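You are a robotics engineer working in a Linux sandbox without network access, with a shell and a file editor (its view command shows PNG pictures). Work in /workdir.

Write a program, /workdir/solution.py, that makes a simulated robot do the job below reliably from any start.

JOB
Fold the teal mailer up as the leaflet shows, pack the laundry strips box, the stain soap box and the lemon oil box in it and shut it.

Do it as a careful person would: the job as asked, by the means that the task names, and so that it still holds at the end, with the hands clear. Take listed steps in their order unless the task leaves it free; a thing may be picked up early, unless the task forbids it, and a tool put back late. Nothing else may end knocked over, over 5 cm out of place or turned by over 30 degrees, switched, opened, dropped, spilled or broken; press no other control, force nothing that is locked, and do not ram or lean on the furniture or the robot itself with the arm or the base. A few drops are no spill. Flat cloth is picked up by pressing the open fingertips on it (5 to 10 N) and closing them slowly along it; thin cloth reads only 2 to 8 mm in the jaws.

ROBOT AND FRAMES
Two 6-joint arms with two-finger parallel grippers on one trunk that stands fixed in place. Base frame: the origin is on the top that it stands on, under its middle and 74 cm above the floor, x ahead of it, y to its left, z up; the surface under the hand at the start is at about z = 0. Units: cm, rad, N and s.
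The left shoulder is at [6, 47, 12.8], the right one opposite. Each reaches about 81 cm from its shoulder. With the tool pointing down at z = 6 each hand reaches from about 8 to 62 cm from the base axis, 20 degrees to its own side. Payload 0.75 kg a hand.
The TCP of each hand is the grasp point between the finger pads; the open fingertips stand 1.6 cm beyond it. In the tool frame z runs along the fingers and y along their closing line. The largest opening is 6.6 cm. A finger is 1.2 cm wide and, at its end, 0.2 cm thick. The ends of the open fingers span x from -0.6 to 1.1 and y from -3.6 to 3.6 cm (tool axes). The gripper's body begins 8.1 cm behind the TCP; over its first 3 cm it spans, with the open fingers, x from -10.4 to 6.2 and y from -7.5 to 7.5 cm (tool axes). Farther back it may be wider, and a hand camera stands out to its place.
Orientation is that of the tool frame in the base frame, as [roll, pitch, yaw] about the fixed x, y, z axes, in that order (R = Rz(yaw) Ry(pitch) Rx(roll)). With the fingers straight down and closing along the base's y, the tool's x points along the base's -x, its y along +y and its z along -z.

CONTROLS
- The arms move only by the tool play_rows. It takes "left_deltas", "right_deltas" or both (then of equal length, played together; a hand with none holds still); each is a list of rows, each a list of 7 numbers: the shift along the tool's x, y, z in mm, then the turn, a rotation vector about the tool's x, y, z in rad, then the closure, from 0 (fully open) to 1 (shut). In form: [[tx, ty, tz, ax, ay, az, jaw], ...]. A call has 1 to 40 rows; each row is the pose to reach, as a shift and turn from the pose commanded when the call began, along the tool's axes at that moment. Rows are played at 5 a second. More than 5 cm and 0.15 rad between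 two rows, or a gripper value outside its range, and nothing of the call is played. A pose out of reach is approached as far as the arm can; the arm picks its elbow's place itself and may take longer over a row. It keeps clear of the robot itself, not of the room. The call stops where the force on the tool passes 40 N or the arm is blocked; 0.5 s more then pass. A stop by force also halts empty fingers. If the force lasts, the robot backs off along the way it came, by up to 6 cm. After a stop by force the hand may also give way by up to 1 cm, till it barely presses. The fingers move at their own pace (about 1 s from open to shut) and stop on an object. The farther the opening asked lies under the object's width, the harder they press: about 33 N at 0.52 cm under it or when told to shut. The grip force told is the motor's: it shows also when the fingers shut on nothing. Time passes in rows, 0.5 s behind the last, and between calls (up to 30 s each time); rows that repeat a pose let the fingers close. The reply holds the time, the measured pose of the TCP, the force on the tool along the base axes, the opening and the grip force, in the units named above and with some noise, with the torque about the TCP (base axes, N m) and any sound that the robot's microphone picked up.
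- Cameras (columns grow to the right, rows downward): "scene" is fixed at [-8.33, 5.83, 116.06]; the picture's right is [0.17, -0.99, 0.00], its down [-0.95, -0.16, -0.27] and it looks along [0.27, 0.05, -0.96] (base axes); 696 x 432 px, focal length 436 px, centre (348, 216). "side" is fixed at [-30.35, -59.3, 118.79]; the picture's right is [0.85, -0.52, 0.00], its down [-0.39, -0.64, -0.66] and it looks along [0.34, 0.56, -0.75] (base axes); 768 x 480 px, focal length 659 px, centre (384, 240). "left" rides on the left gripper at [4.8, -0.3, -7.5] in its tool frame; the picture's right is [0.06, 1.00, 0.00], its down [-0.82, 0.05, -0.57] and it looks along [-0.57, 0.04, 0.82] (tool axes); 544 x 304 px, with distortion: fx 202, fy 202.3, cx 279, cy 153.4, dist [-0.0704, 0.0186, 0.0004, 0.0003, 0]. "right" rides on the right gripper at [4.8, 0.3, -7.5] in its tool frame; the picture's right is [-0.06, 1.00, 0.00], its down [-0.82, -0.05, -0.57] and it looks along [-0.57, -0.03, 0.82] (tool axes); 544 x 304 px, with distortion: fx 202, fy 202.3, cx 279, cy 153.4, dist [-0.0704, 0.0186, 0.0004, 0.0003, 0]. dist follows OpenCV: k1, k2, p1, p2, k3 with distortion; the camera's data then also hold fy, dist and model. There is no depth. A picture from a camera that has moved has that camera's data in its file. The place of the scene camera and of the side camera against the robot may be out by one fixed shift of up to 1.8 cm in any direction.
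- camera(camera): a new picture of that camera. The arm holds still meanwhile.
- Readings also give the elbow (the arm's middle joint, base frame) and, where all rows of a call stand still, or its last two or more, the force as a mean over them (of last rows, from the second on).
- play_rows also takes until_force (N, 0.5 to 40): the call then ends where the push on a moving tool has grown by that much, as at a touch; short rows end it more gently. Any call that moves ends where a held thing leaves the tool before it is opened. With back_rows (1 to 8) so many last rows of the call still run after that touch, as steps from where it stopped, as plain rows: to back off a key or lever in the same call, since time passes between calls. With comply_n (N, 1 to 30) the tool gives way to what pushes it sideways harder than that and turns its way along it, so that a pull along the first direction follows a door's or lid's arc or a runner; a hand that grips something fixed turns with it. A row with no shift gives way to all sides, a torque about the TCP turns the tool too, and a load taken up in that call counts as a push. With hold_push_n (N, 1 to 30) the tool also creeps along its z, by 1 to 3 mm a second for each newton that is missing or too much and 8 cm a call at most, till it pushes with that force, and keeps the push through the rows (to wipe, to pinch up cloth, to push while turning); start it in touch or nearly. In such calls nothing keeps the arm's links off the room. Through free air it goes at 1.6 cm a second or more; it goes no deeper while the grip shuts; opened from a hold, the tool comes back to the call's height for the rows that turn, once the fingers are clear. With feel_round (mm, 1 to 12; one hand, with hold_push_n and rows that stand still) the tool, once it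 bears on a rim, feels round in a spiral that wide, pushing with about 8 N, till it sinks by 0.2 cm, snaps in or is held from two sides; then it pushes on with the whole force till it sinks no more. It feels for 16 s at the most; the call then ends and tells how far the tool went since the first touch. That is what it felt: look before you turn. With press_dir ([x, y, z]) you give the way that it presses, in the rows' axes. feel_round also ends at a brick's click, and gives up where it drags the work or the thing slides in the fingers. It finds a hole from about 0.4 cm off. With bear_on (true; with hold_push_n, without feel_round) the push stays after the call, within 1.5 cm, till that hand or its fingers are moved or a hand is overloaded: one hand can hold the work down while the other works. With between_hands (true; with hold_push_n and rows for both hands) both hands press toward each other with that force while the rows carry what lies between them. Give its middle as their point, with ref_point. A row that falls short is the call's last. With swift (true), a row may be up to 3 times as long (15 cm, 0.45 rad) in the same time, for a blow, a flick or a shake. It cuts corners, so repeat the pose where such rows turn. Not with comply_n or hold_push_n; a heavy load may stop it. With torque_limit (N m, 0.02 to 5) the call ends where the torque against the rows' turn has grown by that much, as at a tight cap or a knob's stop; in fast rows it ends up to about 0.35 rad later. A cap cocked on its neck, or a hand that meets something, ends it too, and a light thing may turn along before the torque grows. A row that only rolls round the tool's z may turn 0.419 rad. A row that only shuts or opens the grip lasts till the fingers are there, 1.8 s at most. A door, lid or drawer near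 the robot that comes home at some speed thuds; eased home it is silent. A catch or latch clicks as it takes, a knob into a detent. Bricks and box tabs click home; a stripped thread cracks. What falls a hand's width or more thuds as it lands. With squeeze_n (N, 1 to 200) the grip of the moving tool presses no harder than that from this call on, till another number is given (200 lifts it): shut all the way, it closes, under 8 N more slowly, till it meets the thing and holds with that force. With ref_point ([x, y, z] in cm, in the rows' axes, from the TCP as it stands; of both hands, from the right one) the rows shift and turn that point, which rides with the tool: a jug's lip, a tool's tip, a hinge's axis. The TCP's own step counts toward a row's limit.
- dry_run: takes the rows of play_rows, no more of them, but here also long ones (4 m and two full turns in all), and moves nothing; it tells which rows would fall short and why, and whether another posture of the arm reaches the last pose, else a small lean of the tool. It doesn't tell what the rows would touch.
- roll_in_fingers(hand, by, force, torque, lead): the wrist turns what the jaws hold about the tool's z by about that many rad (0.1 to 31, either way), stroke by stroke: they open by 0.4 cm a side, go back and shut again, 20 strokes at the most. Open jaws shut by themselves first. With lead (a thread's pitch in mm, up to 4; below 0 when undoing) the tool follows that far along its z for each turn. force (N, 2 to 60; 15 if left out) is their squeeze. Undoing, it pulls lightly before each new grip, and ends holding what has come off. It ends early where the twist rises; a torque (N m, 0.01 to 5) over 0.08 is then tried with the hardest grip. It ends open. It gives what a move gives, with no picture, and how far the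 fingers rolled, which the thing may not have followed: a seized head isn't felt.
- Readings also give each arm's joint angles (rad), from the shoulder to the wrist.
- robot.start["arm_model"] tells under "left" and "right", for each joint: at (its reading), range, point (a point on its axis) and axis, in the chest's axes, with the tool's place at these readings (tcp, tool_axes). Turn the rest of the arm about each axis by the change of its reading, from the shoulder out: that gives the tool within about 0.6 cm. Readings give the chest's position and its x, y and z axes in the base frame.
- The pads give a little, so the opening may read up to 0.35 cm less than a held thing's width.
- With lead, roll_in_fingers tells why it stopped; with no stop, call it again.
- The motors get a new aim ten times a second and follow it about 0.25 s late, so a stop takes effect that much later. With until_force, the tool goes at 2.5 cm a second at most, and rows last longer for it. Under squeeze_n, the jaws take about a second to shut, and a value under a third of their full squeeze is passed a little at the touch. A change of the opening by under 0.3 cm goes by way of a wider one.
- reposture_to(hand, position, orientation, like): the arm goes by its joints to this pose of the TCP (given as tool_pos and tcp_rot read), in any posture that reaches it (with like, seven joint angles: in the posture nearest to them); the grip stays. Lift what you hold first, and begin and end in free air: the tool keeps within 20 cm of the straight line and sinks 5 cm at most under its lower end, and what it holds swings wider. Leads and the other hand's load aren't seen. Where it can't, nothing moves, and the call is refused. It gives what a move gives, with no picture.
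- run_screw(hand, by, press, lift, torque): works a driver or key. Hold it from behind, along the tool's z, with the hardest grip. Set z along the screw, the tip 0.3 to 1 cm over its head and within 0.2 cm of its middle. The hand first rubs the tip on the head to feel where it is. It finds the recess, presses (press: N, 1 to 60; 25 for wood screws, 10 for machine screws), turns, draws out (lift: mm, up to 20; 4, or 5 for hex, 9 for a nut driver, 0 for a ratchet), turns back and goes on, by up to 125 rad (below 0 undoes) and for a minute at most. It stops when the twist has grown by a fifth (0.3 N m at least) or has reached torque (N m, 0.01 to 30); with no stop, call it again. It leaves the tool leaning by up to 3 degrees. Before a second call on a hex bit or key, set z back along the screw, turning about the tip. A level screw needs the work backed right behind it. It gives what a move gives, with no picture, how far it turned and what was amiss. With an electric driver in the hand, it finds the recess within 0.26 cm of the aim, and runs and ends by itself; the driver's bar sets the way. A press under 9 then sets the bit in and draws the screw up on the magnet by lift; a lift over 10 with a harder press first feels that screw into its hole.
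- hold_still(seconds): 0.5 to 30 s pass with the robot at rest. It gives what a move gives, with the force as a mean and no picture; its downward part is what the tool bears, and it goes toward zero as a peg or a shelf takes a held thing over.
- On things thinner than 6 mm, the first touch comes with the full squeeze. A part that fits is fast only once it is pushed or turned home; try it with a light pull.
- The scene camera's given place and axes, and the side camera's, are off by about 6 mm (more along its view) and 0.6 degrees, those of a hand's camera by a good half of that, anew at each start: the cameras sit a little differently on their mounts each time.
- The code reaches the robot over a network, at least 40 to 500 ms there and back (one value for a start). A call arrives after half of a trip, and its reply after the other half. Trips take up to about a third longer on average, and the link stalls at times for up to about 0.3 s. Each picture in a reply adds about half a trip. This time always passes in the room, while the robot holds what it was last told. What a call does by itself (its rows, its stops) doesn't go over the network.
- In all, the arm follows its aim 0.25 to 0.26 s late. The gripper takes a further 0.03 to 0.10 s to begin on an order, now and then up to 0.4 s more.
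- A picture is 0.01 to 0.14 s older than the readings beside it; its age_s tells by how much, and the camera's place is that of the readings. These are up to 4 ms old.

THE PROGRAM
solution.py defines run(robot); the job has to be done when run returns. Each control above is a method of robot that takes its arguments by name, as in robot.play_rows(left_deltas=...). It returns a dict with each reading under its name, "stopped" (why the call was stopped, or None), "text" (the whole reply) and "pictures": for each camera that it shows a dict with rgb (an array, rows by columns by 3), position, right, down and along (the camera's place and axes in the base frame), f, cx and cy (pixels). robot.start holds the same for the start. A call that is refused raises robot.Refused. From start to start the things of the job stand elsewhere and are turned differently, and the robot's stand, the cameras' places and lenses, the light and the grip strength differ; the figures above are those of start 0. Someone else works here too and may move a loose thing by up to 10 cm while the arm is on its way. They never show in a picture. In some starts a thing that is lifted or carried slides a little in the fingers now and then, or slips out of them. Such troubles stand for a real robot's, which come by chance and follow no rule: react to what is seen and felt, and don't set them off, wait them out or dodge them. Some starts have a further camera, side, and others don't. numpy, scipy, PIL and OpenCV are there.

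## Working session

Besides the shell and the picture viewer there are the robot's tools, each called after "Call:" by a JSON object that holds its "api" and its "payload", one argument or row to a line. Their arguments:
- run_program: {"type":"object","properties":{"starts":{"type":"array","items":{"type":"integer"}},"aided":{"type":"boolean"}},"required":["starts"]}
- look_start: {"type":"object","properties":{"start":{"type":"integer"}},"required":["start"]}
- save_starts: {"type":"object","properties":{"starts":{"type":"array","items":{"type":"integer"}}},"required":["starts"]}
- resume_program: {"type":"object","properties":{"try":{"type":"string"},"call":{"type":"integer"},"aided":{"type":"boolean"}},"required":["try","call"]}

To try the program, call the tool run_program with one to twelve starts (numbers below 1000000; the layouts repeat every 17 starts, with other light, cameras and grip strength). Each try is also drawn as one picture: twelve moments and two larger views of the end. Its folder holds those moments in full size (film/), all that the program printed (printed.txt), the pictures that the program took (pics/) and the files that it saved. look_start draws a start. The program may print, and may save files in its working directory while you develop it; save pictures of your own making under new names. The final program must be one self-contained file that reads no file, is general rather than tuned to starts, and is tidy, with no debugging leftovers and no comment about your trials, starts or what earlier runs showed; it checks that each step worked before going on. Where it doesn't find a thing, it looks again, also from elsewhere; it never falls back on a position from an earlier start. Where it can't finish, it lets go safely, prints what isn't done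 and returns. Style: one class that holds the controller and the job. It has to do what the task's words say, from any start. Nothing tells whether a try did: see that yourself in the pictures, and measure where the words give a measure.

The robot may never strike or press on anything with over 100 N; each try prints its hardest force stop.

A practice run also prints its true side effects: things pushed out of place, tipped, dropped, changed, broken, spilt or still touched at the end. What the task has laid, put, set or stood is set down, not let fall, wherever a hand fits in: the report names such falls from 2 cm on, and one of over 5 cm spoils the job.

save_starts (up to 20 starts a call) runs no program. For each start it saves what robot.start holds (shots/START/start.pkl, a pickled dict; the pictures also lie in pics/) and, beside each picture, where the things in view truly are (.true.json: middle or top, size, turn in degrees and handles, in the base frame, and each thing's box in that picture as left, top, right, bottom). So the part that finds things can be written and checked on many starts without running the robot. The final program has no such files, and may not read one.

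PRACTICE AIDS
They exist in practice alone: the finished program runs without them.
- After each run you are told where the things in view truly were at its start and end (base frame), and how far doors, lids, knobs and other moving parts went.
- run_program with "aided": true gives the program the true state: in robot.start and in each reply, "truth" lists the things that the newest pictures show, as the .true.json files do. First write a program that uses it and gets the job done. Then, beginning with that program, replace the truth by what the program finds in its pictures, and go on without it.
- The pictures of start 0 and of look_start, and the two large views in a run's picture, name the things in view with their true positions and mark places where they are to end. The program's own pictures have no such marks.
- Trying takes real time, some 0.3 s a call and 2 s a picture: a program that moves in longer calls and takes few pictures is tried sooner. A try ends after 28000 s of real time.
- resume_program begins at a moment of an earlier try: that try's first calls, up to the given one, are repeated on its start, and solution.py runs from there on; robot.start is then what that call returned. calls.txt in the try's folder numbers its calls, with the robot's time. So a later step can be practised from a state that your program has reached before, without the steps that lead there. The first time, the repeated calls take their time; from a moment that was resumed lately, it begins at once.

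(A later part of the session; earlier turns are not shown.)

```bash
cd /workdir; for s in 9 11 12; do echo "--- $s"; cut -c1-150 runs/073_start$s/log.txt | head -48; done
```

```text
--- 9
0 == 0 find the blank and pull it into the open  cpu 0
26 calib 1324 0.31 6.9,20.9,-84 off -0.3,0.1,-1 
26   plan [ 23.5  12.5 -84. ] c1.0 left#4/8 m1.9 r1.3
31  glance 6.9,20.9,-84 off -0.3,0.1,-1 
35    hold l [0.  2.  0.3] [ 0. -0. -1.] w 0.0 F [-0. -4.  5.]
36   STOP play_rows stopped in row 5 (left hand): the force on the tool passed its limit at 40 N (the readings are from after the  []
36 Starting the step afresh: stopped in row 5 (left hand): the force on the tool passed its limit at 40 N (the readings are from after the stop); the 
44 look 7.8,19.9,-84 off -0.3,0.1,-0 
44   plan [ 23.5   12.5  -83.68] c1.0 left#6/8 m1.9 r1.9
44   plan [ 23.5   12.5  -83.68] c1.0 left#6/8 m1.9 r1.9
49  glance 7.8,19.9,-84 off -0.3,0.1,-0 
53    hold l [0.  2.  0.3] [ 0. -0. -1.] w 0.01 F [ 0. -1.  4.]
54   STOP play_rows stopped in row 4 (left hand): the force on the tool passed its limit at 40 N (the readings are from after the  []
54 Starting the step afresh: stopped in row 4 (left hand): the force on the tool passed its limit at 40 N (the readings are from after the stop); the 
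65 look 8.4,19.3,-84 off -0.4,0.1,-0 
65   plan [ 23.5   12.5  -83.51] c1.0 left#6/8 m1.9 r1.9
65   plan [ 23.5   12.5  -83.51] c1.0 left#6/8 m1.9 r1.9
70  glance 8.4,19.3,-84 off -0.4,0.1,-0 
74    hold l [0.  2.  0.3] [ 0. -0. -1.] w 0.0 F [ 0. -2.  2.]
75   STOP play_rows stopped in row 4 (left hand): the force on the tool passed its limit at 40 N (the readings are from after the  []
75 Starting the step afresh: stopped in row 4 (left hand): the force on the tool passed its limit at 40 N (the readings are from after the stop); the 
83 look 8.7,18.8,-83 off -0.4,0.1,-1 
83   plan [ 23.5  12.5 -83.5] c1.0 left#4/8 m1.9 r1.1
83   plan [ 23.5  12.5 -83.5] c1.0 left#6/8 m1.9 r1.9
88  glance 8.6,18.8,-83 off -0.3,0.1,-1 
92    hold l [0.  2.  0.3] [ 0. -0. -1.] w 0.02 F [ 0. -1.  5.]
93   STOP play_rows stopped in row 12 (left hand): the force on the tool passed its limit at 40 N (the readings are from after the []
93 Starting the step afresh: stopped in row 12 (left hand): the force on the tool passed its limit at 40 N (the readings are from after the stop); the
101 look 16.7,13.6,-81 off -0.4,-0.0,-0 
101   plan stay c0.3 left#6/8 m1.9 r1.2
127 calib 1722 0.27 16.7,13.6,-81 off -0.4,-0.0,-0 
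130 look 16.7,13.6,-81 off -0.4,0.0,-0 
130 == 1 lift the front wall off the table  cpu 17
130   plan [ 21.    10.   -80.64] c1.0 left#6/8 m1.9 r1.3
135  glance 16.7,13.6,-81 off -0.4,0.0,-0 
139    hold l [0.  2.  0.3] [ 0. -0. -1.] w 0.0 F [ 1. -4.  5.]
148 look 20.9,9.5,-79 off -0.4,0.0,-1 
148    slid [ 16.72  13.6  -80.64] -> [ 20.95   9.49 -79.19]
148   plan stay c1.0 left#6/8 m1.9 r1.3
152  glance 20.9,9.5,-79 off -0.4,0.0,-1 
188 look 21.5,10.1,-81 off -0.5,-0.0,-0 
188   plan stay c1.0 left#6/8 m1.8 r1.5
192  glance 21.4,10.1,-81 off -0.4,0.0,-0 
227 Starting the step afresh: the front wall was not pinched
234 look 22.5,10.8,-82 off -0.4,-0.1,-1 
234   plan stay c1.0 left#6/8 m1.9 r1.8
238  glance 22.5,10.8,-82 off -0.4,-0.1,-1 
273 Starting the step afresh: the front wall was not pinched
--- 11
0 == 0 find the blank and pull it into the open  cpu 0
21 calib 1368 0.32 4.9,18.7,-84 off 0.0,0.1,-1 
21   plan [ 36.     2.5  -84.42] c0.9 left#6/8 m1.9 r1.2
27  glance 4.9,18.6,-84 off -0.0,0.2,-1 
31    hold l [0.  2.  0.3] [ 0. -0. -1.] w 0.0 F [-0.  1. 17.]
32   STOP play_rows stopped in row 10 (left hand): the force on the tool passed its limit at 40 N (the readings are from after the []
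32 Starting the step afresh: stopped in row 10 (left hand): the force on the tool passed its limit at 40 N (the readings are from after the stop); the
40 look 12.1,15.5,-83 off -0.1,0.1,-0 
40   plan [ 36.     2.5  -82.87] c0.9 left#6/8 m1.9 r1.2
40   plan [ 36.     2.5  -82.87] c0.9 left#6/8 m1.9 r1.2
46  glance 12.1,15.4,-83 off -0.1,0.2,-0 
50    hold l [0.  2.  0.3] [ 0. -0. -1.] w 0.0 F [ 1. -1. 11.]
51   STOP play_rows stopped in row 4 (left hand): the force on the tool passed its limit at 40 N (the readings are from after the  []
51 Starting the step afresh: stopped in row 4 (left hand): the force on the tool passed its limit at 40 N (the readings are from after the stop); the 
59 look 12.8,15.1,-83 off -0.1,0.1,-0 
59   plan stay c-0.1 left#4/8 m1.9 r-0.1
87 calib 1843 0.32 12.6,15.1,-83 off 0.1,0.1,-0 
90 look 12.6,15.1,-83 off 0.1,0.1,-0 
90 == 1 lift the front wall off the table  cpu 13
90   plan [ 36.     2.5  -82.95] c0.9 left#6/8 m1.9 r1.2
96  glance 12.7,15.1,-83 off 0.0,0.1,-0 
100    hold l [0.  2.  0.3] [ 0. -0. -1.] w 0.0 F [-2.  5. 24.]
101   STOP play_rows stopped in row 6 (left hand): the force on the tool passed its limit at 40 N (the readings are from after the  []
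101 Starting the step afresh: stopped in row 6 (left hand): the force on the tool passed its limit at 40 N (the readings are from after the stop); the
109 look 14.9,13.9,-83 off 0.1,0.1,-0 
109   plan [ 36.     2.5  -82.75] c0.9 left#6/8 m1.8 r1.2
114  glance 14.9,13.9,-83 off 0.1,0.1,-0 
118    hold l [0.  2.  0.3] [ 0. -0. -1.] w 0.0 F [-1.  2. 16.]
119   STOP play_rows stopped in row 7 (left hand): the force on the tool passed its limit at 40 N (the readings are from after the  []
119 Starting the step afresh: stopped in row 7 (left hand): the force on the tool passed its limit at 40 N (the readings are from after the stop); the
127 look 18.4,12.7,-85 off 0.0,0.0,-0 
127   plan [ 36.     2.5  -84.63] c0.9 left#6/8 m1.9 r1.2
132  glance 18.4,12.6,-85 off 0.0,0.1,-0 
136    hold l [0.  2.  0.3] [ 0. -0. -1.] w 0.01 F [-2.  2. 16.]
137   STOP play_rows stopped in row 7 (left hand): the force on the tool passed its limit at 40 N (the readings are from after the  []
137 Starting the step afresh: stopped in row 7 (left hand): the force on the tool passed its limit at 40 N (the readings are from after the stop); the
145 look 21.4,12.0,-90 off 0.0,-0.0,-1 
145   plan [ 33.5    5.   -90.45] c0.9 left#6/8 m1.9 r1.6
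150  glance 21.4,12.0,-90 off 0.0,0.0,-1 
154    hold l [0.  2.  0.3] [ 0. -0. -1.] w 0.01 F [-3.  4. 19.]
155   STOP play_rows stopped in row 6 (left hand): the force on the tool passed its limit at 40 N (the readings are from after the  []
155 Starting the step afresh: stopped in row 6 (left hand): the force on the tool passed its limit at 40 N (the readings are from after the stop); the
163 look 22.1,11.8,-92 off 0.0,0.1,-0 
163   plan [ 33.5    7.5  -91.67] c0.9 left#4/8 m1.8 r1.2
168  glance 22.1,11.8,-92 off 0.0,0.1,-0 
172    hold l [0.  2.  0.3] [ 0. -0. -1.] w 0.0 F [-3.  4. 20.]
181 look 32.7,8.7,-111 off 0.1,-0.1,-0 
181    slid [ 22.06  11.82 -91.67] -> [  32.73    8.67 -110.58]
--- 12
0 == 0 find the blank and pull it into the open  cpu 0
27 calib 1117 0.25 1.4,24.2,-72 off -0.6,0.4,-0 
27   plan [ 23.5   10.   -71.92] c1.0 left#4/8 m1.9 r1.0
33  glance 1.4,24.2,-72 off -0.6,0.4,-0 
37    hold l [6.  2.  0.3] [ 0. -0. -1.] w 0.0 F [ 0.  2. 15.]
38   STOP play_rows stopped in row 4 (left hand): the force on the tool passed its limit at 40 N (the readings are from after the  []
38 Starting the step afresh: stopped in row 4 (left hand): the force on the tool passed its limit at 40 N (the readings are from after the stop); the 
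46 look 1.4,24.0,-72 off -0.5,0.4,-0 
46   plan [ 23.5   10.   -71.91] c1.0 left#4/8 m1.9 r1.0
46   plan [ 23.5   10.   -71.91] c1.0 left#4/8 m1.9 r1.0
52  glance 1.5,24.0,-72 off -0.6,0.4,-0 
56    hold l [6.  2.  0.3] [ 0. -0. -1.] w 0.0 F [ 0.  0. 10.]
57   STOP play_rows stopped in row 10 (left hand): the force on the tool passed its limit at 40 N (the readings are from after the []
57 Starting the step afresh: stopped in row 10 (left hand): the force on the tool passed its limit at 40 N (the readings are from after the stop); the
66 look 6.0,18.8,-70 off -0.5,0.3,-0 
66   plan [ 23.5   10.   -69.76] c1.0 left#6/8 m1.9 r1.1
66   plan [ 23.5   10.   -69.76] c1.0 left#6/8 m1.9 r1.1
72  glance 6.1,18.8,-70 off -0.6,0.3,-0 
76    hold l [0.  2.  0.3] [ 0. -0. -1.] w 0.03 F [-0. -1.  6.]
77   STOP play_rows stopped in row 4 (left hand): the force on the tool passed its limit at 40 N (the readings are from after the  []
77 Starting the step afresh: stopped in row 4 (left hand): the force on the tool passed its limit at 40 N (the readings are from after the stop); the 
85 look 6.6,18.2,-70 off -0.5,0.4,1 
85   plan [ 23.5   10.   -69.54] c1.0 left#6/8 m1.9 r1.1
85   plan [ 23.5   10.   -69.54] c1.0 left#6/8 m1.9 r1.1
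90  glance 6.6,18.2,-69 off -0.5,0.4,0 
94    hold l [0.  2.  0.3] [ 0. -0. -1.] w 0.0 F [-0.  3. 15.]
95   STOP play_rows stopped in row 11 (left hand): the force on the tool passed its limit at 40 N (the readings are from after the []
95 Starting the step afresh: stopped in row 11 (left hand): the force on the tool passed its limit at 40 N (the readings are from after the stop); the
103 look 13.3,13.2,-67 off -0.6,0.3,0 
103   plan stay c0.1 left#6/8 m1.9 r0.7
130 calib 1819 0.37 13.1,13.2,-67 off -0.4,0.3,0 
133 look 13.2,13.2,-67 off -0.5,0.3,0 
133 == 1 lift the front wall off the table  cpu 18
133   plan [ 23.5    2.5  -67.33] c1.0 left#4/8 m1.9 r1.2
138  glance 13.2,13.2,-67 off -0.5,0.3,0 
142    hold l [0.  2.  0.3] [ 0. -0. -1.] w 0.02 F [-1.  4. 19.]
143   STOP play_rows stopped in row 4 (left hand): the force on the tool passed its limit at 40 N (the readings are from after the  []
143 Starting the step afresh: stopped in row 4 (left hand): the force on the tool passed its limit at 40 N (the readings are from after the stop); the
151 look 13.6,12.7,-67 off -0.5,0.3,0 
151   plan [ 23.5    2.5  -67.28] c1.0 left#4/8 m1.8 r1.2
156  glance 13.6,12.7,-67 off -0.5,0.3,0 
160    hold l [0.  2.  0.3] [ 0. -0. -1.] w 0.01 F [ 1.  2. 18.]
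161   STOP play_rows stopped in row 12 (left hand): the force on the tool passed its limit at 40 N (the readings are from after the []
161 Starting the step afresh: stopped in row 12 (left hand): the force on the tool passed its limit at 40 N (the readings are from after the stop); th
169 look 21.1,6.2,-65 off -0.4,0.4,0 
169   plan stay c0.8 left#4/8 m1.9 r0.8
174  glance 21.1,6.2,-65 off -0.4,0.4,0 
210 look 21.3,7.0,-66 off -0.4,0.3,0 
```

```bash
cd /workdir; cat tmp/calls.py; python tmp/calls.py 073_start4 l 27 34; python tmp/calls.py 073_start4 l 45 52;  python tmp/calls.py 073_start9 l 136 142; python tmp/calls.py 073_start14 l 26 40; head -12 runs/073_start14/log.txt | cut -c1-150; head -30 runs/073_start3/log.txt | cut -c1-150
```

```text
import sys; sys.path.insert(0,'/workdir/dev')
from debug import *
import glob
d=glob.glob(f'/workdir/runs/{sys.argv[1]}*')[0]; C=pickle.load(open(d+'/records.pkl','rb'))[2]; a,z=int(sys.argv[3]),int(sys.argv[4])
for c in C:
    if a<=c['n']<=z:
        for h in HANDS:
            if h[0] not in sys.argv[2]: continue
            r=c['reading']; q=np.degrees(np.delete(r[h+'_joint angles'],2))*JOINT_SIGN[h]+c['errors'][ERRORS_OF[h]][:6]; P,R=forward(h,q)[:2]; A,Ra=forward(h,c['aim'][h])[:2]; M=turn(UP,c['place'][2])
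            print(c['n'],c['control'][:4],h[0],np.round((P-c['place']*(1,1,0))@M,2),'e',np.round((P-A)@M,2),'r',np.round(Rotation.from_matrix(R@Ra.T).as_rotvec(degrees=True)@M,1),'F',np.round(vec(*r[h+'_force'])@M),'w',r[h+'_grip_width'],'g',r[h+'_gripper_force'],np.round(q) if len(sys.argv)>5 else '',(r.get('stopped') or '')[:40])
28 play l [0.11 1.98 1.42] e [ 0.11 -0.02  0.12] r [-0.2 -0.1 -0.1] F [ 1. -0.  2.] w 0.0 g 15.7  
29 play l [0.12 1.99 0.24] e [ 0.12 -0.01  0.09] r [-0.2 -0.1 -0.1] F [-3.  0. 10.] w 0.0 g 16.4  
30 play l [0.01 2.01 0.24] e [ 0.01  0.01 -0.06] r [-0.1  0.1 -0.1] F [ 4. -1. -0.] w 0.0 g 16.0  
31 play l [-0.07  2.03  0.2 ] e [-0.07  0.03 -0.04] r [-0.1  0.3 -0.1] F [ 2. -1.  4.] w 0.0 g 16.0  
32 play l [0.52 2.15 0.22] e [-21.01 -18.78  -0.02] r [-0.2  0.8 -0.2] F [ 3. -2. -1.] w 0.0 g 0.1  stopped in row 4 (left hand): the force 
33 repo l [0.58 2.14 0.22] e [ 0.06 -0.01 -0.  ] r [-0.  -0.2  0.1] F [ 2. -1.  1.] w 0.0 g 0.0  
34 play l [0.61 2.08 8.65] e [-0.01 -0.1  -0.07] r [0.  0.1 0.1] F [-0. -1. -3.] w 0.0 g 0.0  
46 play l [0.03 1.96 1.24] e [ 0.03 -0.04 -0.06] r [ 0.2  0.  -0.6] F [1. 0. 2.] w 0.01 g 17.2  
47 play l [0.07 1.95 0.23] e [ 0.07 -0.05  0.08] r [ 0.1 -0.1 -0.6] F [-0.  0.  9.] w 0.01 g 17.2  
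48 play l [-0.05  1.98  0.23] e [-0.05 -0.02 -0.07] r [ 0.2  0.2 -0.6] F [ 1. -1. -0.] w 0.01 g 17.1  
49 play l [-0.05  1.98  0.23] e [-0.05 -0.02 -0.  ] r [ 0.2  0.2 -0.6] F [ 1. -1. 10.] w 0.01 g 17.1  
50 play l [1.02 2.64 0.22] e [-19.99 -18.02  -0.02] r [-0.1  0.7 -0.9] F [ 2. -1.  0.] w 0.01 g 0.0  stopped in row 5 (left hand): the force 
51 repo l [0.07 1.92 0.22] e [0. 0. 0.] r [0. 0. 0.] F [3. 0. 0.] w 0.01 g 0.0  
52 play l [0.2  1.93 8.61] e [ 0.03 -0.01 -0.11] r [-0.   0.2  0.2] F [-0. -0. -3.] w 0.01 g 0.1  
136 play l [0.02 2.06 1.25] e [ 0.02  0.06 -0.05] r [ 0.2 -0.  -0.4] F [0. 1. 2.] w 0.0 g 22.8  
137 play l [0.04 2.04 0.32] e [0.04 0.04 0.17] r [ 0.1 -0.1 -0.4] F [-2.  1. 12.] w 0.0 g 23.1  
138 play l [0.04 2.06 0.32] e [0.04 0.06 0.02] r [ 0.2 -0.1 -0.4] F [3. 1. 4.] w 0.0 g 22.5  
139 play l [0.04 2.06 0.32] e [ 0.04  0.06 -0.  ] r [ 0.2 -0.1 -0.4] F [4. 1. 5.] w 0.0 g 21.9  
140 play l [4.72 5.59 0.31] e [-0.23 -0.18 -0.01] r [-0.1  0.6 -0.3] F [-9. -3. 15.] w 0.0 g 22.6  
141 play l [0.5  1.93 0.28] e [ 0.02  0.   -0.03] r [ 0.  -0.  -0.1] F [6. 2. 1.] w 0.0 g 23.0  
142 play l [0.51 1.83 8.93] e [ 0.03 -0.1   0.12] r [ 0.2  0.  -0.2] F [ 0.  1. -2.] w 0.0 g 22.3  
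28 play l [6.14 1.98 1.42] e [ 0.14 -0.02  0.12] r [ 0.1 -0.3 -0.5] F [ 1. -0.  2.] w 0.03 g 16.4  
29 play l [6.17 1.97 0.41] e [ 0.17 -0.03  0.26] r [ 0.1 -0.4 -0.5] F [-3. -2. 17.] w 0.03 g 16.7  
30 play l [6.15 2.01 0.41] e [0.15 0.01 0.11] r [ 0.1 -0.4 -0.4] F [ 2. -2.  7.] w 0.03 g 16.6  
31 play l [6.15 2.01 0.41] e [0.15 0.01 0.  ] r [ 0.1 -0.4 -0.4] F [2. 0. 2.] w 0.03 g 16.4  
32 play l [ 2.65 22.6   0.26] e [ 0.01 -0.56 -0.15] r [-0.8  0.3 -0.9] F [-3. -8. 14.] w 0.03 g 16.9  
33 play l [6.11 2.21 0.29] e [-0.02  0.07 -0.12] r [ 0.1 -0.  -0.2] F [3. 5. 2.] w 0.03 g 16.2  
34 play l [6.08 2.17 8.69] e [-0.05  0.03 -0.22] r [-0.   0.3 -0. ] F [-0.  1. -2.] w 0.03 g 16.8  
35 repo l [-11.63  -5.12  19.09] e [ 0.03 -0.   -0.09] r [-0.1 -0.2  0.1] F [-0.  3.  2.] w 0.03 g 16.6  
36 play l [-11.55  -5.22  19.08] e [ 0.1  -0.11 -0.1 ] r [-0.2 -0.4 -0.1] F [-0.  2.  0.] w 6.62 g 0.0  
37 repo l [-11.55  -5.22  19.08] e [ 0.1  -0.11 -0.1 ] r [-0.2 -0.4 -0.1] F [-1.  2.  0.] w 6.62 g 0.0  
38 repo l [-11.55  -5.22  19.08] e [ 0.1  -0.11 -0.1 ] r [-0.2 -0.4 -0.1] F [0. 2. 0.] w 6.62 g 0.1  
0 == 0 find the blank and pull it into the open  cpu 0
21 calib 1587 0.34 10.6,28.8,-110 off 0.6,-0.2,0 
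21   plan [  31.     25.   -110.01] c0.9 left#5/8 m1.9 r1.3
27  glance 10.6,28.7,-110 off 0.6,-0.1,0 
31    hold l [6.  2.  0.3] [ 0. -0. -1.] w 0.03 F [-0. -2.  2.]
36   tight transit right -0.6
41 look 27.4,24.8,-112 off 0.6,-0.1,-0 
41    slid [  10.58   28.76 -110.01] -> [  27.37   24.81 -111.83]
41   plan stay c0.6 left#5/8 m1.9 r1.0
46 look 27.4,24.8,-112 off 0.6,-0.1,-0 
46   plan stay c0.6 left#5/8 m1.9 r1.0
59   tight transit right -2.9
0 == 0 find the blank and pull it into the open  cpu 0
20 calib 1338 0.28 5.9,22.6,-77 off 0.6,0.3,-1 
20   plan [ 33.5   20.   -77.48] c0.3 left#5/8 m1.9 r0.4
25  glance 6.0,22.6,-77 off 0.5,0.3,-1 
29    hold l [0.  2.  0.3] [ 0. -0. -1.] w 0.0 F [ 0. -2.  5.]
30   STOP play_rows stopped in row 15 (left hand): the force on the tool passed its limit at 40 N (the readings are from after the []
30 Starting the step afresh: stopped in row 15 (left hand): the force on the tool passed its limit at 40 N (the readings are from after the stop); the
38 look 16.7,24.0,-77 off 0.6,0.2,-0 
38   plan [ 33.5   20.   -76.55] c0.4 left#4/8 m1.9 r1.9
38   plan [ 33.5   20.   -76.55] c0.4 left#4/8 m1.9 r1.9
43  glance 16.8,24.0,-76 off 0.5,0.2,-1 
47    hold l [0.  2.  0.3] [ 0. -0. -1.] w 0.0 F [ 1. -2.  3.]
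48   STOP play_rows stopped in row 8 (left hand): the force on the tool passed its limit at 40 N (the readings are from after the  []
48 Starting the step afresh: stopped in row 8 (left hand): the force on the tool passed its limit at 40 N (the readings are from after the stop); the 
56 look 19.9,24.6,-81 off 0.6,0.2,-0 
56   plan [ 31.    22.5  -80.93] c0.4 left#7/8 m1.9 r0.8
56   plan [ 31.    22.5  -80.93] c0.4 left#7/8 m1.9 r0.8
61  glance 19.9,24.7,-81 off 0.6,0.1,-0 
65    hold l [0.  2.  0.3] [ 0. -0. -1.] w 0.01 F [ 2. -4.  4.]
66   STOP play_rows stopped in row 7 (left hand): the force on the tool passed its limit at 40 N (the readings are from after the  []
66 Starting the step afresh: stopped in row 7 (left hand): the force on the tool passed its limit at 40 N (the readings are from after the stop); the 
74 look 22.7,24.2,-87 off 0.6,0.2,-0 
74   plan stay c0.1 left#4/8 m1.9 r1.7
101 calib 1929 0.32 22.7,24.2,-87 off 0.6,0.2,-0 
104 look 22.8,24.2,-87 off 0.5,0.2,-0 
104 == 1 lift the front wall off the table  cpu 15
104   plan [ 33.5   22.5  -86.53] c0.6 left#4/8 m1.9 r1.9
109  glance 22.7,24.2,-87 off 0.6,0.2,-0 
113    hold l [0.  2.  0.3] [ 0. -0. -1.] w 0.0 F [ 2. -2.  9.]
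114   STOP play_rows stopped in row 8 (left hand): the force on the tool passed its limit at 40 N (the readings are from after the  []
```

```bash
cd /workdir; ls runs/068_start5 | head -30; cat dev/x_slide.py; ls runs/070_start4; cat runs/070_start4/log.txt | cut -c1-170 | head -60
```

```text
calls.txt
cp01.pkl
cp02.pkl
cp03.pkl
cp04.pkl
cp05.pkl
cp06.pkl
cp07.pkl
cp08.pkl
cp09.pkl
cp10.pkl
cp11.pkl
cp12.pkl
cp13.pkl
cp14.pkl
cp15.pkl
cp16.pkl
cp99.pkl
film
film.png
log.txt
pics
printed.txt
records.pkl
solution.py
view=b.find_blank(); b.scene_eye=view['stand'][0]; b.ahead=1
b.note_bare_table([view]); b.map_room(trusted=False); b.calibrate(3,(2.5,1.8,1.2,.7,.5)); b.map_room()
b.hand_at={1:'right',-1:'left'}; h='left'; b.park('right')
def truth():
    b.shoot('scene'); m=b.T['teal mailer']; b.place=vec(*m['centre'][:2],m['yaw']); return b.place.copy()
def trial(push,opening,lean,roll,by,spot=(0,2)):
    p0=truth()
    rot=turn(UP,roll)@turn(V,lean)@tool(-UP,U)
    touch=vec(*spot,2*MID+.6*sin(lean)),rot,opening
    path=b.on_table([moved(touch,4*UP),touch])+b.on_table([touch],p0+by)
    if b.posture(h,path)[1]<2: b.log('no reach',roll,lean); return
    if trial.first: b.approach(h,b.on_table([moved(touch,10*UP)])+path); trial.first=False
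    try:
        b.work(h,[moved(touch,4*UP),moved(touch,UP)],step=2)
        b.bear_down(h,[touch],push)
        point,rotation,op=b.pose(h); grip=[(b.unplaced(point),turn(UP,-b.place[2])@rotation,op)]
        f0=b.reading[h+'_force']
        b.follow(h,[b.on_table(grip,p0+by*t)[0] for t in np.linspace(0,1,8)],push)
        f1=b.reading[h+'_force']; z=forward(h,b.joints(h))[0][2]
        b.follow(h,[moved(b.pose(h),4*UP)])
    except InterruptedError as e:
        b.reposture(h,b.joints(h)); b.follow(h,[moved(b.pose(h),4*UP)]); f0=f1=z=0
    b.log('push',push,'op',opening,'lean',lean,'roll',roll,'want',by,'got',truth()-p0,'F',f0,f1,'z',round(z,2),'grip z',round(point[2],2))
trial.first=True
roll=max(range(0,360,45),key=lambda r:b.posture(h,b.on_table([(vec(0,2,3),turn(UP,r)@tool(-UP,U),6.6)]))[1]-.01*abs(wrap(r-270)))
trial(8,6.6,0,roll,vec(6,-3,0))
trial(16,6.6,0,roll,vec(6,0,0))
trial(8,6.6,0,roll,vec(0,0,-15))
trial(16,6.6,0,roll,vec(0,0,-15))
trial(24,6.6,0,roll,vec(0,0,15))
trial(24,6.6,0,roll,vec(-4,0,0))
trial(4,6.6,0,roll,vec(4,0,0))
trial(12,6.6,20,roll,vec(-4,0,0))
trial(12,6.6,-20,roll,vec(4,0,0))
trial(12,0,0,roll,vec(-4,0,0))
trial(12,6.6,0,roll,vec(4,0,0))
trial(12,6.6,0,roll,vec(-4,2,-12),(0,15))
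trial(12,6.6,0,roll,vec(4,-2,12),(0,15))
calls.txt
cp99.pkl
film
film.png
log.txt
pics
printed.txt
records.pkl
solution.py
21 calib 1479 0.26 10.2,23.1,-63 off -0.2,0.0,-1 
32 push 8 op 6.6 lean 0 roll 270 want [ 6. -3.  0.] got [ 4.4 -2.6  1. ] F [0.7, -2.6, 4.4] [-5.5, 4.9, 10.5] z 0.17 grip z 0.26
40 push 16 op 6.6 lean 0 roll 270 want [6. 0. 0.] got [ 4.3 -0.5  1. ] F [0.2, -1.1, 18.4] [-10.2, 2.3, 19.2] z 0.15 grip z 0.21
48 push 8 op 6.6 lean 0 roll 270 want [  0.   0. -15.] got [ 0.  -0.1  0. ] F [1.1, -2.4, 10.7] [-1.0, 5.7, 11.7] z 0.17 grip z 0.23
56 push 16 op 6.6 lean 0 roll 270 want [  0.   0. -15.] got [0.  0.1 0. ] F [2.4, -3.8, 17.7] [-3.8, 6.9, 18.5] z 0.16 grip z 0.2
64 push 24 op 6.6 lean 0 roll 270 want [ 0.  0. 15.] got [-0.3  0.   0. ] F [1.4, -2.0, 31.0] [8.1, -3.2, 18.7] z 0.19 grip z 0.17
72 push 24 op 6.6 lean 0 roll 270 want [-4.  0.  0.] got [-2.9  0.4 -1. ] F [2.1, -2.1, 24.9] [8.0, -0.9, 17.8] z 0.22 grip z 0.18
80 push 4 op 6.6 lean 0 roll 270 want [4. 0. 0.] got [ 2.7 -0.4  1. ] F [0.9, -0.3, 14.7] [-5.3, 3.4, 9.1] z 0.16 grip z 0.17
88 push 12 op 6.6 lean 20 roll 270 want [-4.  0.  0.] got [-2.8  0.1 -1. ] F [0.1, -3.5, 7.7] [4.2, -2.7, 9.5] z 0.54 grip z 0.51
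96 push 12 op 6.6 lean -20 roll 270 want [4. 0. 0.] got [ 2.8 -0.2  0. ] F [-0.8, -1.8, 3.2] [-8.1, 1.5, 14.8] z 0.22 grip z 0.29
104 push 12 op 0 lean 0 roll 270 want [-4.  0.  0.] got [-3.3  0.2 -1. ] F [-0.6, 1.2, 16.0] [4.8, -1.4, 8.3] z 0.23 grip z 0.17
112 push 12 op 6.6 lean 0 roll 270 want [4. 0. 0.] got [ 3.  -0.4  1. ] F [0.5, -3.8, 12.6] [-8.0, 2.3, 13.9] z 0.16 grip z 0.23
120 push 12 op 6.6 lean 0 roll 270 want [ -4.   2. -12.] got [-2.  -0.1 -1. ] F [-0.3, 1.0, 24.8] [6.7, -0.3, 8.6] z 0.14 grip z 0.13
128 push 12 op 6.6 lean 0 roll 270 want [ 4. -2. 12.] got [ 2.3 -0.6  3. ] F [-0.5, 0.8, 18.4] [-9.4, 1.0, 16.1] z 0.14 grip z 0.18
128 cpu 6
```

```bash
cd /workdir; for s in 9 11 12 3 14; do echo "--- $s"; sed -n '/== 1 /,/== 2 /p' runs/073_start$s/log.txt | grep -v -e glance -e 'hold l' | cut -c1-110 | tail -32; done
```

```text
--- 9
130   plan [ 21.    10.   -80.64] c1.0 left#6/8 m1.9 r1.3
148 look 20.9,9.5,-79 off -0.4,0.0,-1 
148    slid [ 16.72  13.6  -80.64] -> [ 20.95   9.49 -79.19]
148   plan stay c1.0 left#6/8 m1.9 r1.3
188 look 21.5,10.1,-81 off -0.5,-0.0,-0 
188   plan stay c1.0 left#6/8 m1.8 r1.5
227 Starting the step afresh: the front wall was not pinched
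234 look 22.5,10.8,-82 off -0.4,-0.1,-1 
234   plan stay c1.0 left#6/8 m1.9 r1.8
273 Starting the step afresh: the front wall was not pinched
280 look 22.2,11.2,-84 off -0.4,-0.0,-1 
280   plan stay c1.0 left#6/8 m1.9 r1.8
319 Starting the step afresh: the front wall was not pinched
326 look 23.2,11.9,-86 off -0.4,-0.1,-1 
326   plan stay c1.0 left#6/8 m1.8 r1.8
345 look 23.0,11.9,-86 off -0.4,-0.1,-1 
345   plan stay c1.0 left#6/8 m1.9 r1.9
384 Starting the step afresh: the front wall was not pinched
391 look 22.7,12.3,-87 off -0.4,-0.0,-1 
391   plan stay c1.0 left#6/8 m1.9 r1.9
430 Starting the step afresh: the front wall was not pinched
437 look 23.4,12.8,-89 off -0.4,-0.0,-1 
437   plan stay c1.0 left#6/8 m1.8 r1.8
456 look 23.1,13.0,-89 off -0.4,-0.1,-1 
456   plan stay c1.0 left#6/8 m1.9 r1.9
495 Starting the step afresh: the front wall was not pinched
502 look 23.2,13.5,-91 off -0.4,-0.0,-1 
502   plan stay c1.0 left#4/8 m1.9 r1.7
541 Starting the step afresh: the front wall was not pinched
548 look 24.2,13.8,-92 off -0.4,-0.1,-0 
548 Stopped, since it did not take in 10 tries. Not done: lift the front wall off the table; raise the back wa
548 cpu 43
--- 11
155 Starting the step afresh: stopped in row 6 (left hand): the force on the tool passed its limit at 40 N (th
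163 look 22.1,11.8,-92 off 0.0,0.1,-0 
163   plan [ 33.5    7.5  -91.67] c0.9 left#4/8 m1.8 r1.2
181 look 32.7,8.7,-111 off 0.1,-0.1,-0 
181    slid [ 22.06  11.82 -91.67] -> [  32.73    8.67 -110.58]
181   plan [  26.     15.   -110.58] c0.9 left#5/8 m1.8 r1.8
199 look 28.5,12.7,-112 off 0.1,-0.0,-0 
199    slid [  32.73    8.67 -110.58] -> [  28.54   12.72 -111.89]
199   plan stay c0.6 left#6/8 m1.8 r1.6
238 Starting the step afresh: the front wall was not pinched
245 look 28.3,12.8,-112 off -0.0,-0.1,-1 
245   plan stay c0.6 left#6/8 m1.9 r1.6
284 Starting the step afresh: the front wall was not pinched
291 look 27.8,13.0,-113 off -0.0,-0.1,-0 
291   plan stay c0.6 left#4/8 m1.9 r1.5
300   STOP play_rows stopped in row 1 (left hand): the force on the tool passed its limit at 40 N (the reading
300 Starting the step afresh: stopped in row 1 (left hand): the force on the tool passed its limit at 40 N (th
309 look 27.7,13.0,-113 off 0.0,-0.1,-0 
309   plan stay c0.7 left#6/8 m1.8 r1.6
348 Starting the step afresh: the front wall was not pinched
355 look 27.9,12.9,-113 off -0.0,0.0,-1 
355   plan [  26.     15.   -113.35] c1.0 left#6/8 m1.9 r1.7
372 look 26.6,14.6,-114 off 0.0,-0.0,0 
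372    slid [  27.92   12.89 -113.35] -> [  26.57   14.63 -114.16]
372   plan stay c0.9 left#4/8 m1.9 r1.7
411 Starting the step afresh: the front wall was not pinched
418 look 26.1,14.7,-115 off 0.0,-0.0,-0 
418   plan stay c0.9 left#4/8 m1.9 r1.7
457 Starting the step afresh: the front wall was not pinched
464 look 25.3,14.9,-115 off 0.1,-0.0,0 
464 Stopped, since it did not take in 10 tries. Not done: lift the front wall off the table; raise the back wa
464 cpu 44
--- 12
133 == 1 lift the front wall off the table  cpu 18
133   plan [ 23.5    2.5  -67.33] c1.0 left#4/8 m1.9 r1.2
143   STOP play_rows stopped in row 4 (left hand): the force on the tool passed its limit at 40 N (the reading
143 Starting the step afresh: stopped in row 4 (left hand): the force on the tool passed its limit at 40 N (th
151 look 13.6,12.7,-67 off -0.5,0.3,0 
151   plan [ 23.5    2.5  -67.28] c1.0 left#4/8 m1.8 r1.2
161   STOP play_rows stopped in row 12 (left hand): the force on the tool passed its limit at 40 N (the readin
161 Starting the step afresh: stopped in row 12 (left hand): the force on the tool passed its limit at 40 N (t
169 look 21.1,6.2,-65 off -0.4,0.4,0 
169   plan stay c0.8 left#4/8 m1.9 r0.8
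210 look 21.3,7.0,-66 off -0.4,0.3,0 
210   plan stay c0.7 left#4/8 m1.9 r0.7
230 look 21.5,7.1,-67 off -0.4,0.3,1 
230   plan stay c0.7 left#4/8 m1.8 r0.7
250 look 21.7,7.2,-67 off -0.4,0.4,1 
250   plan stay c0.7 left#4/8 m1.9 r0.7
291 look 22.4,8.0,-68 off -0.4,0.4,1 
291   plan stay c0.7 left#4/8 m1.9 r0.7
311 look 22.6,8.3,-68 off -0.4,0.3,1 
311   plan stay c0.8 left#4/8 m1.8 r0.9
330 look 22.8,8.4,-68 off -0.4,0.3,1 
330   plan stay c0.8 left#4/8 m1.9 r0.9
369 Starting the step afresh: the front wall was not pinched
376 look 23.1,9.0,-70 off -0.4,0.4,1 
376   plan stay c0.9 left#4/8 m1.9 r0.9
395 look 23.2,9.1,-70 off -0.4,0.4,1 
395 Stopped, since it did not take in 10 tries. Not done: lift the front wall off the table; raise the back wa
395 cpu 43
--- 3
104 == 1 lift the front wall off the table  cpu 15
104   plan [ 33.5   22.5  -86.53] c0.6 left#4/8 m1.9 r1.9
114   STOP play_rows stopped in row 8 (left hand): the force on the tool passed its limit at 40 N (the reading
114 Starting the step afresh: stopped in row 8 (left hand): the force on the tool passed its limit at 40 N (th
122 look 27.1,23.8,-96 off 0.6,0.2,-1 
122   plan stay c0.6 left#6/8 m1.8 r0.8
141 look 27.1,23.8,-96 off 0.5,0.2,-1 F=22/23
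141 == 2 raise the back wall  cpu 19
--- 14
80 == 1 lift the front wall off the table  cpu 12
80   plan stay c0.6 left#5/8 m1.9 r1.0
120 look 27.6,24.7,-112 off 0.5,-0.1,0 F=19/21
120 == 2 raise the back wall  cpu 14
```

```bash
cd /workdir; python tmp/calls.py 073_start9 l 152 228 q | cut -c1-170
```

```text
153 play l [ -2.88 -10.31   1.02] e [ 0.12 -0.01  0.02] r [ 0.2 -0.1 -0.2] F [ 1. -0.  1.] w 6.56 g 0.0 [-85.  14. 113.   3.  53.  -8.] 
154 play l [ -2.95 -10.32   0.22] e [ 0.05 -0.02  0.07] r [ 0.1 -0.2 -0.2] F [ 1. -1.  8.] w 6.56 g 0.1 [-85.  14. 114.   3.  52.  -8.] 
155 play l [ -2.95 -10.32   0.22] e [ 0.05 -0.02 -0.08] r [ 0.1 -0.2  0. ] F [ 2. -0.  3.] w 6.56 g 0.1 [-85.  14. 114.   3.  52.  -8.] 
156 play l [ -2.96 -10.38   0.21] e [ 0.04 -0.08 -0.  ] r [-0.1 -0.2  0.2] F [ 3.  0. 15.] w 6.56 g 0.1 [-85.  14. 114.   3.  52.  -8.] 
157 play l [ -2.99 -10.61   0.17] e [ 0.01 -0.31 -0.05] r [ 0.  -0.2 -0.2] F [ 2. -2. 15.] w 5.75 g 13.9 [-85.  14. 114.   3.  52.  -8.] 
158 play l [ -3.09 -10.47   0.97] e [-0.09 -0.17  0.16] r [ 0.1  0.1 -0.2] F [-0.  0. -3.] w 5.01 g 0.0 [-85.  14. 113.   3.  53.  -8.] 
159 play l [ -3.05 -10.4    1.  ] e [-0.05 -0.1   0.18] r [ 0.1  0.1 -0.2] F [-0.  0. -3.] w 6.59 g 0.1 [-85.  14. 113.   3.  53.  -8.] 
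160 play l [ -3.06 -10.36   1.07] e [-0.06  0.06  0.15] r [ 0.2  0.  -0.3] F [ 1. -1. -3.] w 6.59 g 0.1 [-85.  13. 113.   3.  54.  -8.] 
161 play l [ -2.97 -10.39   0.17] e [0.03 0.02 0.1 ] r [ 0.1 -0.2 -0.1] F [-1. -0.  8.] w 6.59 g 0.2 [-85.  14. 114.   3.  52.  -8.] 
162 play l [ -2.97 -10.39   0.17] e [ 0.03  0.02 -0.05] r [ 0.1 -0.2 -0.1] F [3. 1. 6.] w 6.58 g 0.0 [-85.  14. 114.   3.  52.  -8.] 
163 play l [ -3.01 -10.39   0.17] e [-0.01  0.03  0.  ] r [ 0.1 -0.1  0.1] F [ 2.  0. 13.] w 6.58 g 0.1 [-85.  14. 114.   3.  52.  -8.] 
164 play l [ -3.03 -10.57   0.17] e [-0.03 -0.16  0.  ] r [ 0.1 -0.1  0. ] F [ 1. -1. 14.] w 5.52 g 14.0 [-85.  14. 114.   3.  52.  -8.] 
165 play l [ -2.95 -10.52   0.64] e [ 0.05 -0.11 -0.13] r [ 0.2  0.1 -0.2] F [-1.  1. -2.] w 5.04 g 0.0 [-85.  14. 113.   3.  53.  -8.] 
166 play l [ -2.78 -10.54   0.83] e [ 0.22 -0.13  0.06] r [ 0.2 -0.1 -0.3] F [-1.  0. -2.] w 6.61 g 0.1 [-85.  14. 113.   3.  53.  -8.] 
167 play l [ -2.84 -10.27   0.83] e [ 0.16 -0.01 -0.04] r [ 0.2  0.1 -0.2] F [ 1. -1. -2.] w 6.61 g 0.0 [-85.  14. 113.   3.  53.  -8.] 
168 play l [ -2.78 -10.26   0.22] e [0.22 0.   0.2 ] r [ 0.  -0.3 -0.6] F [-1.  0. 14.] w 6.6 g 0.0 [-85.  15. 114.   3.  52.  -7.] 
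169 play l [ -2.78 -10.26   0.22] e [0.22 0.   0.05] r [ 0.  -0.3 -0.4] F [ 2. -1.  9.] w 6.6 g 0.1 [-85.  15. 114.   3.  52.  -7.] 
170 play l [ -2.78 -10.26   0.22] e [0.22 0.   0.  ] r [ 0.  -0.3  0. ] F [ 3. -1.  8.] w 6.58 g 0.0 [-85.  15. 114.   3.  52.  -8.] 
171 play l [ -2.99 -10.46   0.17] e [ 0.01 -0.2  -0.06] r [ 0.2 -0.  -0.3] F [ 2. -2.  8.] w 5.3 g 8.3 [-85.  15. 114.   3.  52.  -8.] 
172 play l [ -2.97 -10.37   0.76] e [ 0.03 -0.11 -0.06] r [ 0.2  0.3 -0.3] F [ 0.  0. -2.] w 5.01 g 0.1 [-85.  14. 113.   3.  53.  -8.] 
173 play l [ -2.79 -10.31   0.88] e [ 0.21 -0.05  0.06] r [ 0.2  0.  -0.2] F [-0.  1. -2.] w 6.6 g 0.0 [-85.  14. 113.   3.  53.  -8.] 
174 play l [ -2.83 -10.08   0.96] e [ 0.17 -0.04  0.03] r [ 0.2  0.2 -0.3] F [ 1.  1. -3.] w 6.6 g 0.1 [-85.  14. 113.   3.  54.  -7.] 
175 play l [-2.95 -9.91  0.17] e [0.05 0.13 0.09] r [0.1 0.  0.1] F [-1. -0. 10.] w 6.59 g 0.0 [-84.  15. 114.   3.  52.  -7.] 
176 play l [-2.99 -9.91  0.14] e [ 0.01  0.14 -0.08] r [0.1 0.1 0.1] F [ 2. -0.  5.] w 6.59 g 0.1 [-84.  15. 114.   3.  52.  -7.] 
177 play l [-2.92 -9.91  0.22] e [0.08 0.13 0.07] r [ 0.1 -0.1  0.1] F [ 1.  0. 17.] w 6.59 g 0.0 [-84.  14. 114.   3.  52.  -7.] 
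178 play l [ -2.97 -10.24   0.2 ] e [ 0.03 -0.2   0.05] r [ 0.  -0.3 -0.2] F [ 5. -2. 16.] w 5.75 g 13.6 [-85.  14. 114.   3.  52.  -7.] 
179 play l [-3.17 -8.48  2.4 ] e [-0.17  0.03 -0.77] r [ 0.5  0.7 -0. ] F [-3. -1.  4.] w 4.99 g 0.0 [-56.  26. 108. -47.  77.  47.] 
180 play l [-2.98 -9.44  2.1 ] e [ 0.02  0.1  -0.02] r [ 0.1 -0.1  0.2] F [ 4.  1. -2.] w 5.04 g 0.2 [-67.  16. 113. -31.  61.  30.] 
181 play l [-2.96 -9.55  2.12] e [ 0.04 -0.    0.01] r [ 0.2 -0.3  0. ] F [ 4.  0. -1.] w 6.6 g 0.1 [-67.  16. 113. -31.  61.  30.] 
182 repo l [-2.94 -9.52  2.13] e [0.02 0.03 0.01] r [ 0.1 -0.2  0.1] F [ 4.  1. -2.] w 6.6 g 0.1 [-67.  16. 113. -31.  61.  30.] 
183 play l [-3.   -5.87  9.75] e [0.   0.01 0.01] r [ 0.2 -0.2 -0.1] F [ 0. -0. -3.] w 6.6 g 0.1 [-62.  10. 105. -27.  76.  27.] 
184 repo l [-13.94   5.86  19.24] e [ 0.04  0.13 -0.04] r [-0.   0.2 -0.1] F [2. 1. 2.] w 6.6 g 0.0 [-40. -23. 119. -16.  71.  53.] 
185 repo l [-14.     5.83  19.23] e [-0.02  0.09 -0.05] r [ 0.1 -0.  -0. ] F [2. 3. 1.] w 6.6 g 0.1 [-40. -23. 119. -16.  71.  53.] 
189 repo l [ -2.88 -10.35   9.34] e [ 0.12 -0.05  0.04] r [ 0.  -0.2 -0.1] F [-4.  1. -0.] w 6.6 g 0.1 [-84.   4. 108.   2.  68.  -4.] 
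193 play l [ -3.09 -10.33   0.93] e [-0.09 -0.03 -0.07] r [ 0.  -0.2 -0. ] F [1. 0. 2.] w 6.6 g 0.1 [-84.  12. 116.   3.  52.  -5.] 
194 play l [ -2.96 -10.29   0.25] e [0.04 0.01 0.1 ] r [ 0.2 -0.3  0.3] F [-0.  0.  8.] w 6.6 g 0.1 [-84.  13. 116.   3.  51.  -5.] 
195 play l [ -2.96 -10.29   0.25] e [ 0.04  0.01 -0.05] r [ 0.2 -0.3  0. ] F [ 2. -1.  6.] w 6.59 g 0.0 [-84.  13. 116.   3.  51.  -5.] 
196 play l [ -3.11 -10.35   0.14] e [-0.11 -0.05 -0.12] r [ 0.2  0.  -0.6] F [ 1. -0. 12.] w 6.59 g 0.0 [-84.  13. 116.   3.  51.  -4.] 
197 play l [ -3.09 -10.35   0.18] e [-0.09 -0.05 -0.07] r [ 0.2  0.1 -0.3] F [ 2. -1. 15.] w 6.05 g 14.3 [-84.  13. 116.   3.  51.  -5.] 
198 play l [ -3.   -10.44   0.97] e [ 0.   -0.14  0.11] r [ 0.1 -0.1 -0.3] F [ 0. -1. -2.] w 5.12 g 0.1 [-84.  12. 115.   3.  52.  -5.] 
199 play l [ -2.98 -10.41   1.  ] e [ 0.02 -0.11  0.15] r [ 0.1 -0.2 -0.4] F [ 3. -1. -2.] w 6.58 g 0.0 [-84.  12. 115.   3.  52.  -4.] 
200 play l [ -2.96 -10.41   1.07] e [ 0.04 -0.11  0.12] r [ 0.1 -0.3 -0.4] F [ 1. -1. -3.] w 6.58 g 0.1 [-84.  12. 115.   3.  52.  -4.] 
201 play l [ -3.   -10.35   0.18] e [ 0.   -0.05  0.08] r [ 0.2  0.  -0.2] F [-2. -1. 15.] w 6.56 g 0.1 [-84.  13. 116.   3.  51.  -5.] 
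202 play l [ -2.96 -10.36   0.18] e [ 0.04 -0.05 -0.07] r [ 0.2 -0.1 -0.2] F [ 4. -0.  4.] w 6.56 g 0.0 [-84.  13. 116.   3.  51.  -5.] 
203 play l [ -2.96 -10.36   0.18] e [ 0.04 -0.05 -0.  ] r [ 0.2 -0.1 -0.2] F [ 4.  0. 13.] w 6.56 g 0.1 [-84.  13. 116.   3.  51.  -5.] 
204 play l [ -2.99 -10.23   0.18] e [0.01 0.07 0.  ] r [ 0.3  0.  -0.2] F [ 2. -1. 13.] w 5.99 g 13.6 [-84.  13. 116.   3.  51.  -5.] 
205 play l [ -3.03 -10.38   0.8 ] e [-0.03 -0.07  0.02] r [ 0.1 -0.2 -0.5] F [ 1. -0. -2.] w 5.04 g 0.1 [-84.  12. 116.   3.  52.  -4.] 
206 play l [ -3.03 -10.38   0.8 ] e [-0.03 -0.07  0.02] r [ 0.1 -0.2 -0.5] F [ 1. -0. -3.] w 6.58 g 0.0 [-84.  12. 116.   3.  52.  -4.] 
207 play l [ -2.95 -10.16   0.96] e [ 0.05 -0.01  0.08] r [ 0.1 -0.3 -0.4] F [ 0.  0. -3.] w 6.58 g 0.1 [-83.  12. 116.   3.  52.  -4.] 
208 play l [ -3.04 -10.1    0.21] e [-0.04  0.05  0.18] r [ 0.2 -0.2 -0.4] F [ 0. -0. 10.] w 6.58 g 0.0 [-83.  13. 116.   3.  51.  -4.] 
209 play l [ -3.04 -10.1    0.21] e [-0.04  0.05  0.03] r [ 0.2 -0.2 -0.4] F [ 3. -0.  5.] w 6.58 g 0.0 [-83.  13. 116.   3.  51.  -4.] 
210 play l [ -3.04 -10.1    0.21] e [-0.04  0.05 -0.  ] r [ 0.2 -0.2 -0.2] F [ 5. -1.  9.] w 6.58 g 0.0 [-83.  13. 116.   3.  51.  -4.] 
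211 play l [ -3.19 -10.36   0.21] e [-0.19 -0.2   0.  ] r [ 0.3  0.2 -0.4] F [ 2. -1.  6.] w 5.35 g 10.1 [-84.  13. 116.   3.  51.  -5.] 
212 play l [ -3.02 -10.16   0.78] e [-0.02 -0.   -0.03] r [ 0.2  0.2 -0.2] F [-1.  0. -4.] w 5.0 g 0.1 [-83.  13. 115.   3.  52.  -4.] 
213 play l [ -3.   -10.12   0.9 ] e [-0.    0.04  0.09] r [ 0.2  0.2 -0.2] F [ 0. -1. -2.] w 6.6 g 0.1 [-83.  12. 115.   3.  53.  -4.] 
214 play l [-2.99 -9.87  0.97] e [0.01 0.1  0.06] r [ 0.2  0.1 -0.2] F [ 1. -1. -2.] w 6.6 g 0.1 [-83.  12. 115.   3.  53.  -4.] 
215 play l [-2.91 -9.89  0.25] e [0.09 0.07 0.2 ] r [ 0.1 -0.4 -0.3] F [ 0. -1.  8.] w 6.59 g 0.0 [-83.  13. 116.   3.  51.  -4.] 
216 play l [-2.99 -9.89  0.21] e [ 0.01  0.08 -0.  ] r [ 0.1 -0.3 -0.3] F [ 3. -0.  5.] w 6.59 g 0.2 [-83.  13. 116.   3.  51.  -4.] 
217 play l [-3.07 -9.87  0.21] e [-0.07  0.1   0.  ] r [ 0.2 -0.1 -0.2] F [ 2. -0.  6.] w 6.59 g 0.1 [-83.  13. 116.   3.  51.  -4.] 
218 play l [-3.07 -9.94  0.21] e [-0.07  0.03  0.  ] r [ 0.2 -0.1 -0.4] F [ 4. -2.  9.] w 5.54 g 10.6 [-83.  13. 116.   3.  51.  -4.] 
219 play l [-3.02 -9.76  0.74] e [-0.02  0.2  -0.06] r [ 0.3  0.2 -0.1] F [ 0. -0. -3.] w 5.15 g 0.1 [-83.  13. 115.   3.  52.  -4.] 
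220 play l [-2.95 -9.76  0.9 ] e [0.05 0.2  0.09] r [ 0.3  0.1 -0.1] F [ 1. -0. -3.] w 6.6 g 0.0 [-83.  12. 115.   3.  53.  -4.] 
221 play l [-3.01 -9.51  0.9 ] e [-0.01  0.13 -0.01] r [ 0.3  0.3 -0. ] F [-0. -1. -3.] w 6.6 g 0.1 [-82.  12. 115.   3.  53.  -4.] 
222 play l [-2.98 -9.53  0.16] e [0.02 0.11 0.1 ] r [ 0.2  0.  -0.1] F [-0. -1. 13.] w 6.59 g 0.1 [-82.  13. 116.   3.  51.  -4.] 
223 play l [-2.96 -9.53  0.23] e [0.04 0.11 0.02] r [ 0.2 -0.1 -0.1] F [ 3. -0.  4.] w 6.59 g 0.1 [-82.  13. 116.   3.  51.  -4.] 
224 play l [-2.96 -9.53  0.23] e [ 0.04  0.11 -0.  ] r [ 0.2 -0.1 -0.1] F [ 4. -1.  8.] w 6.6 g 0.1 [-82.  13. 116.   3.  51.  -4.] 
225 play l [-3.08 -9.61  0.18] e [-0.08  0.03 -0.05] r [ 0.3  0.1 -0.4] F [ 2. -1.  8.] w 5.34 g 9.2 [-83.  13. 116.   3.  51.  -3.] 
226 play l [-2.97 -9.51  0.82] e [ 0.03  0.13 -0.  ] r [ 0.3  0.2 -0.1] F [-0. -0. -3.] w 5.01 g 0.1 [-82.  13. 115.   3.  53.  -4.] 
227 play l [-2.87 -9.51  0.94] e [0.13 0.12 0.12] r [ 0.2 -0.  -0.2] F [-0.  0. -2.] w 6.62 g 0.1 [-82.  12. 115.   3.  53.  -3.] 
228 repo l [-2.91 -9.51  0.94] e [-0.04  0.    0.  ] r [0.  0.1 0. ] F [-0.  0. -1.] w 6.62 g 0.0 [-82.  12. 115.   3.  53.  -3.] 
```

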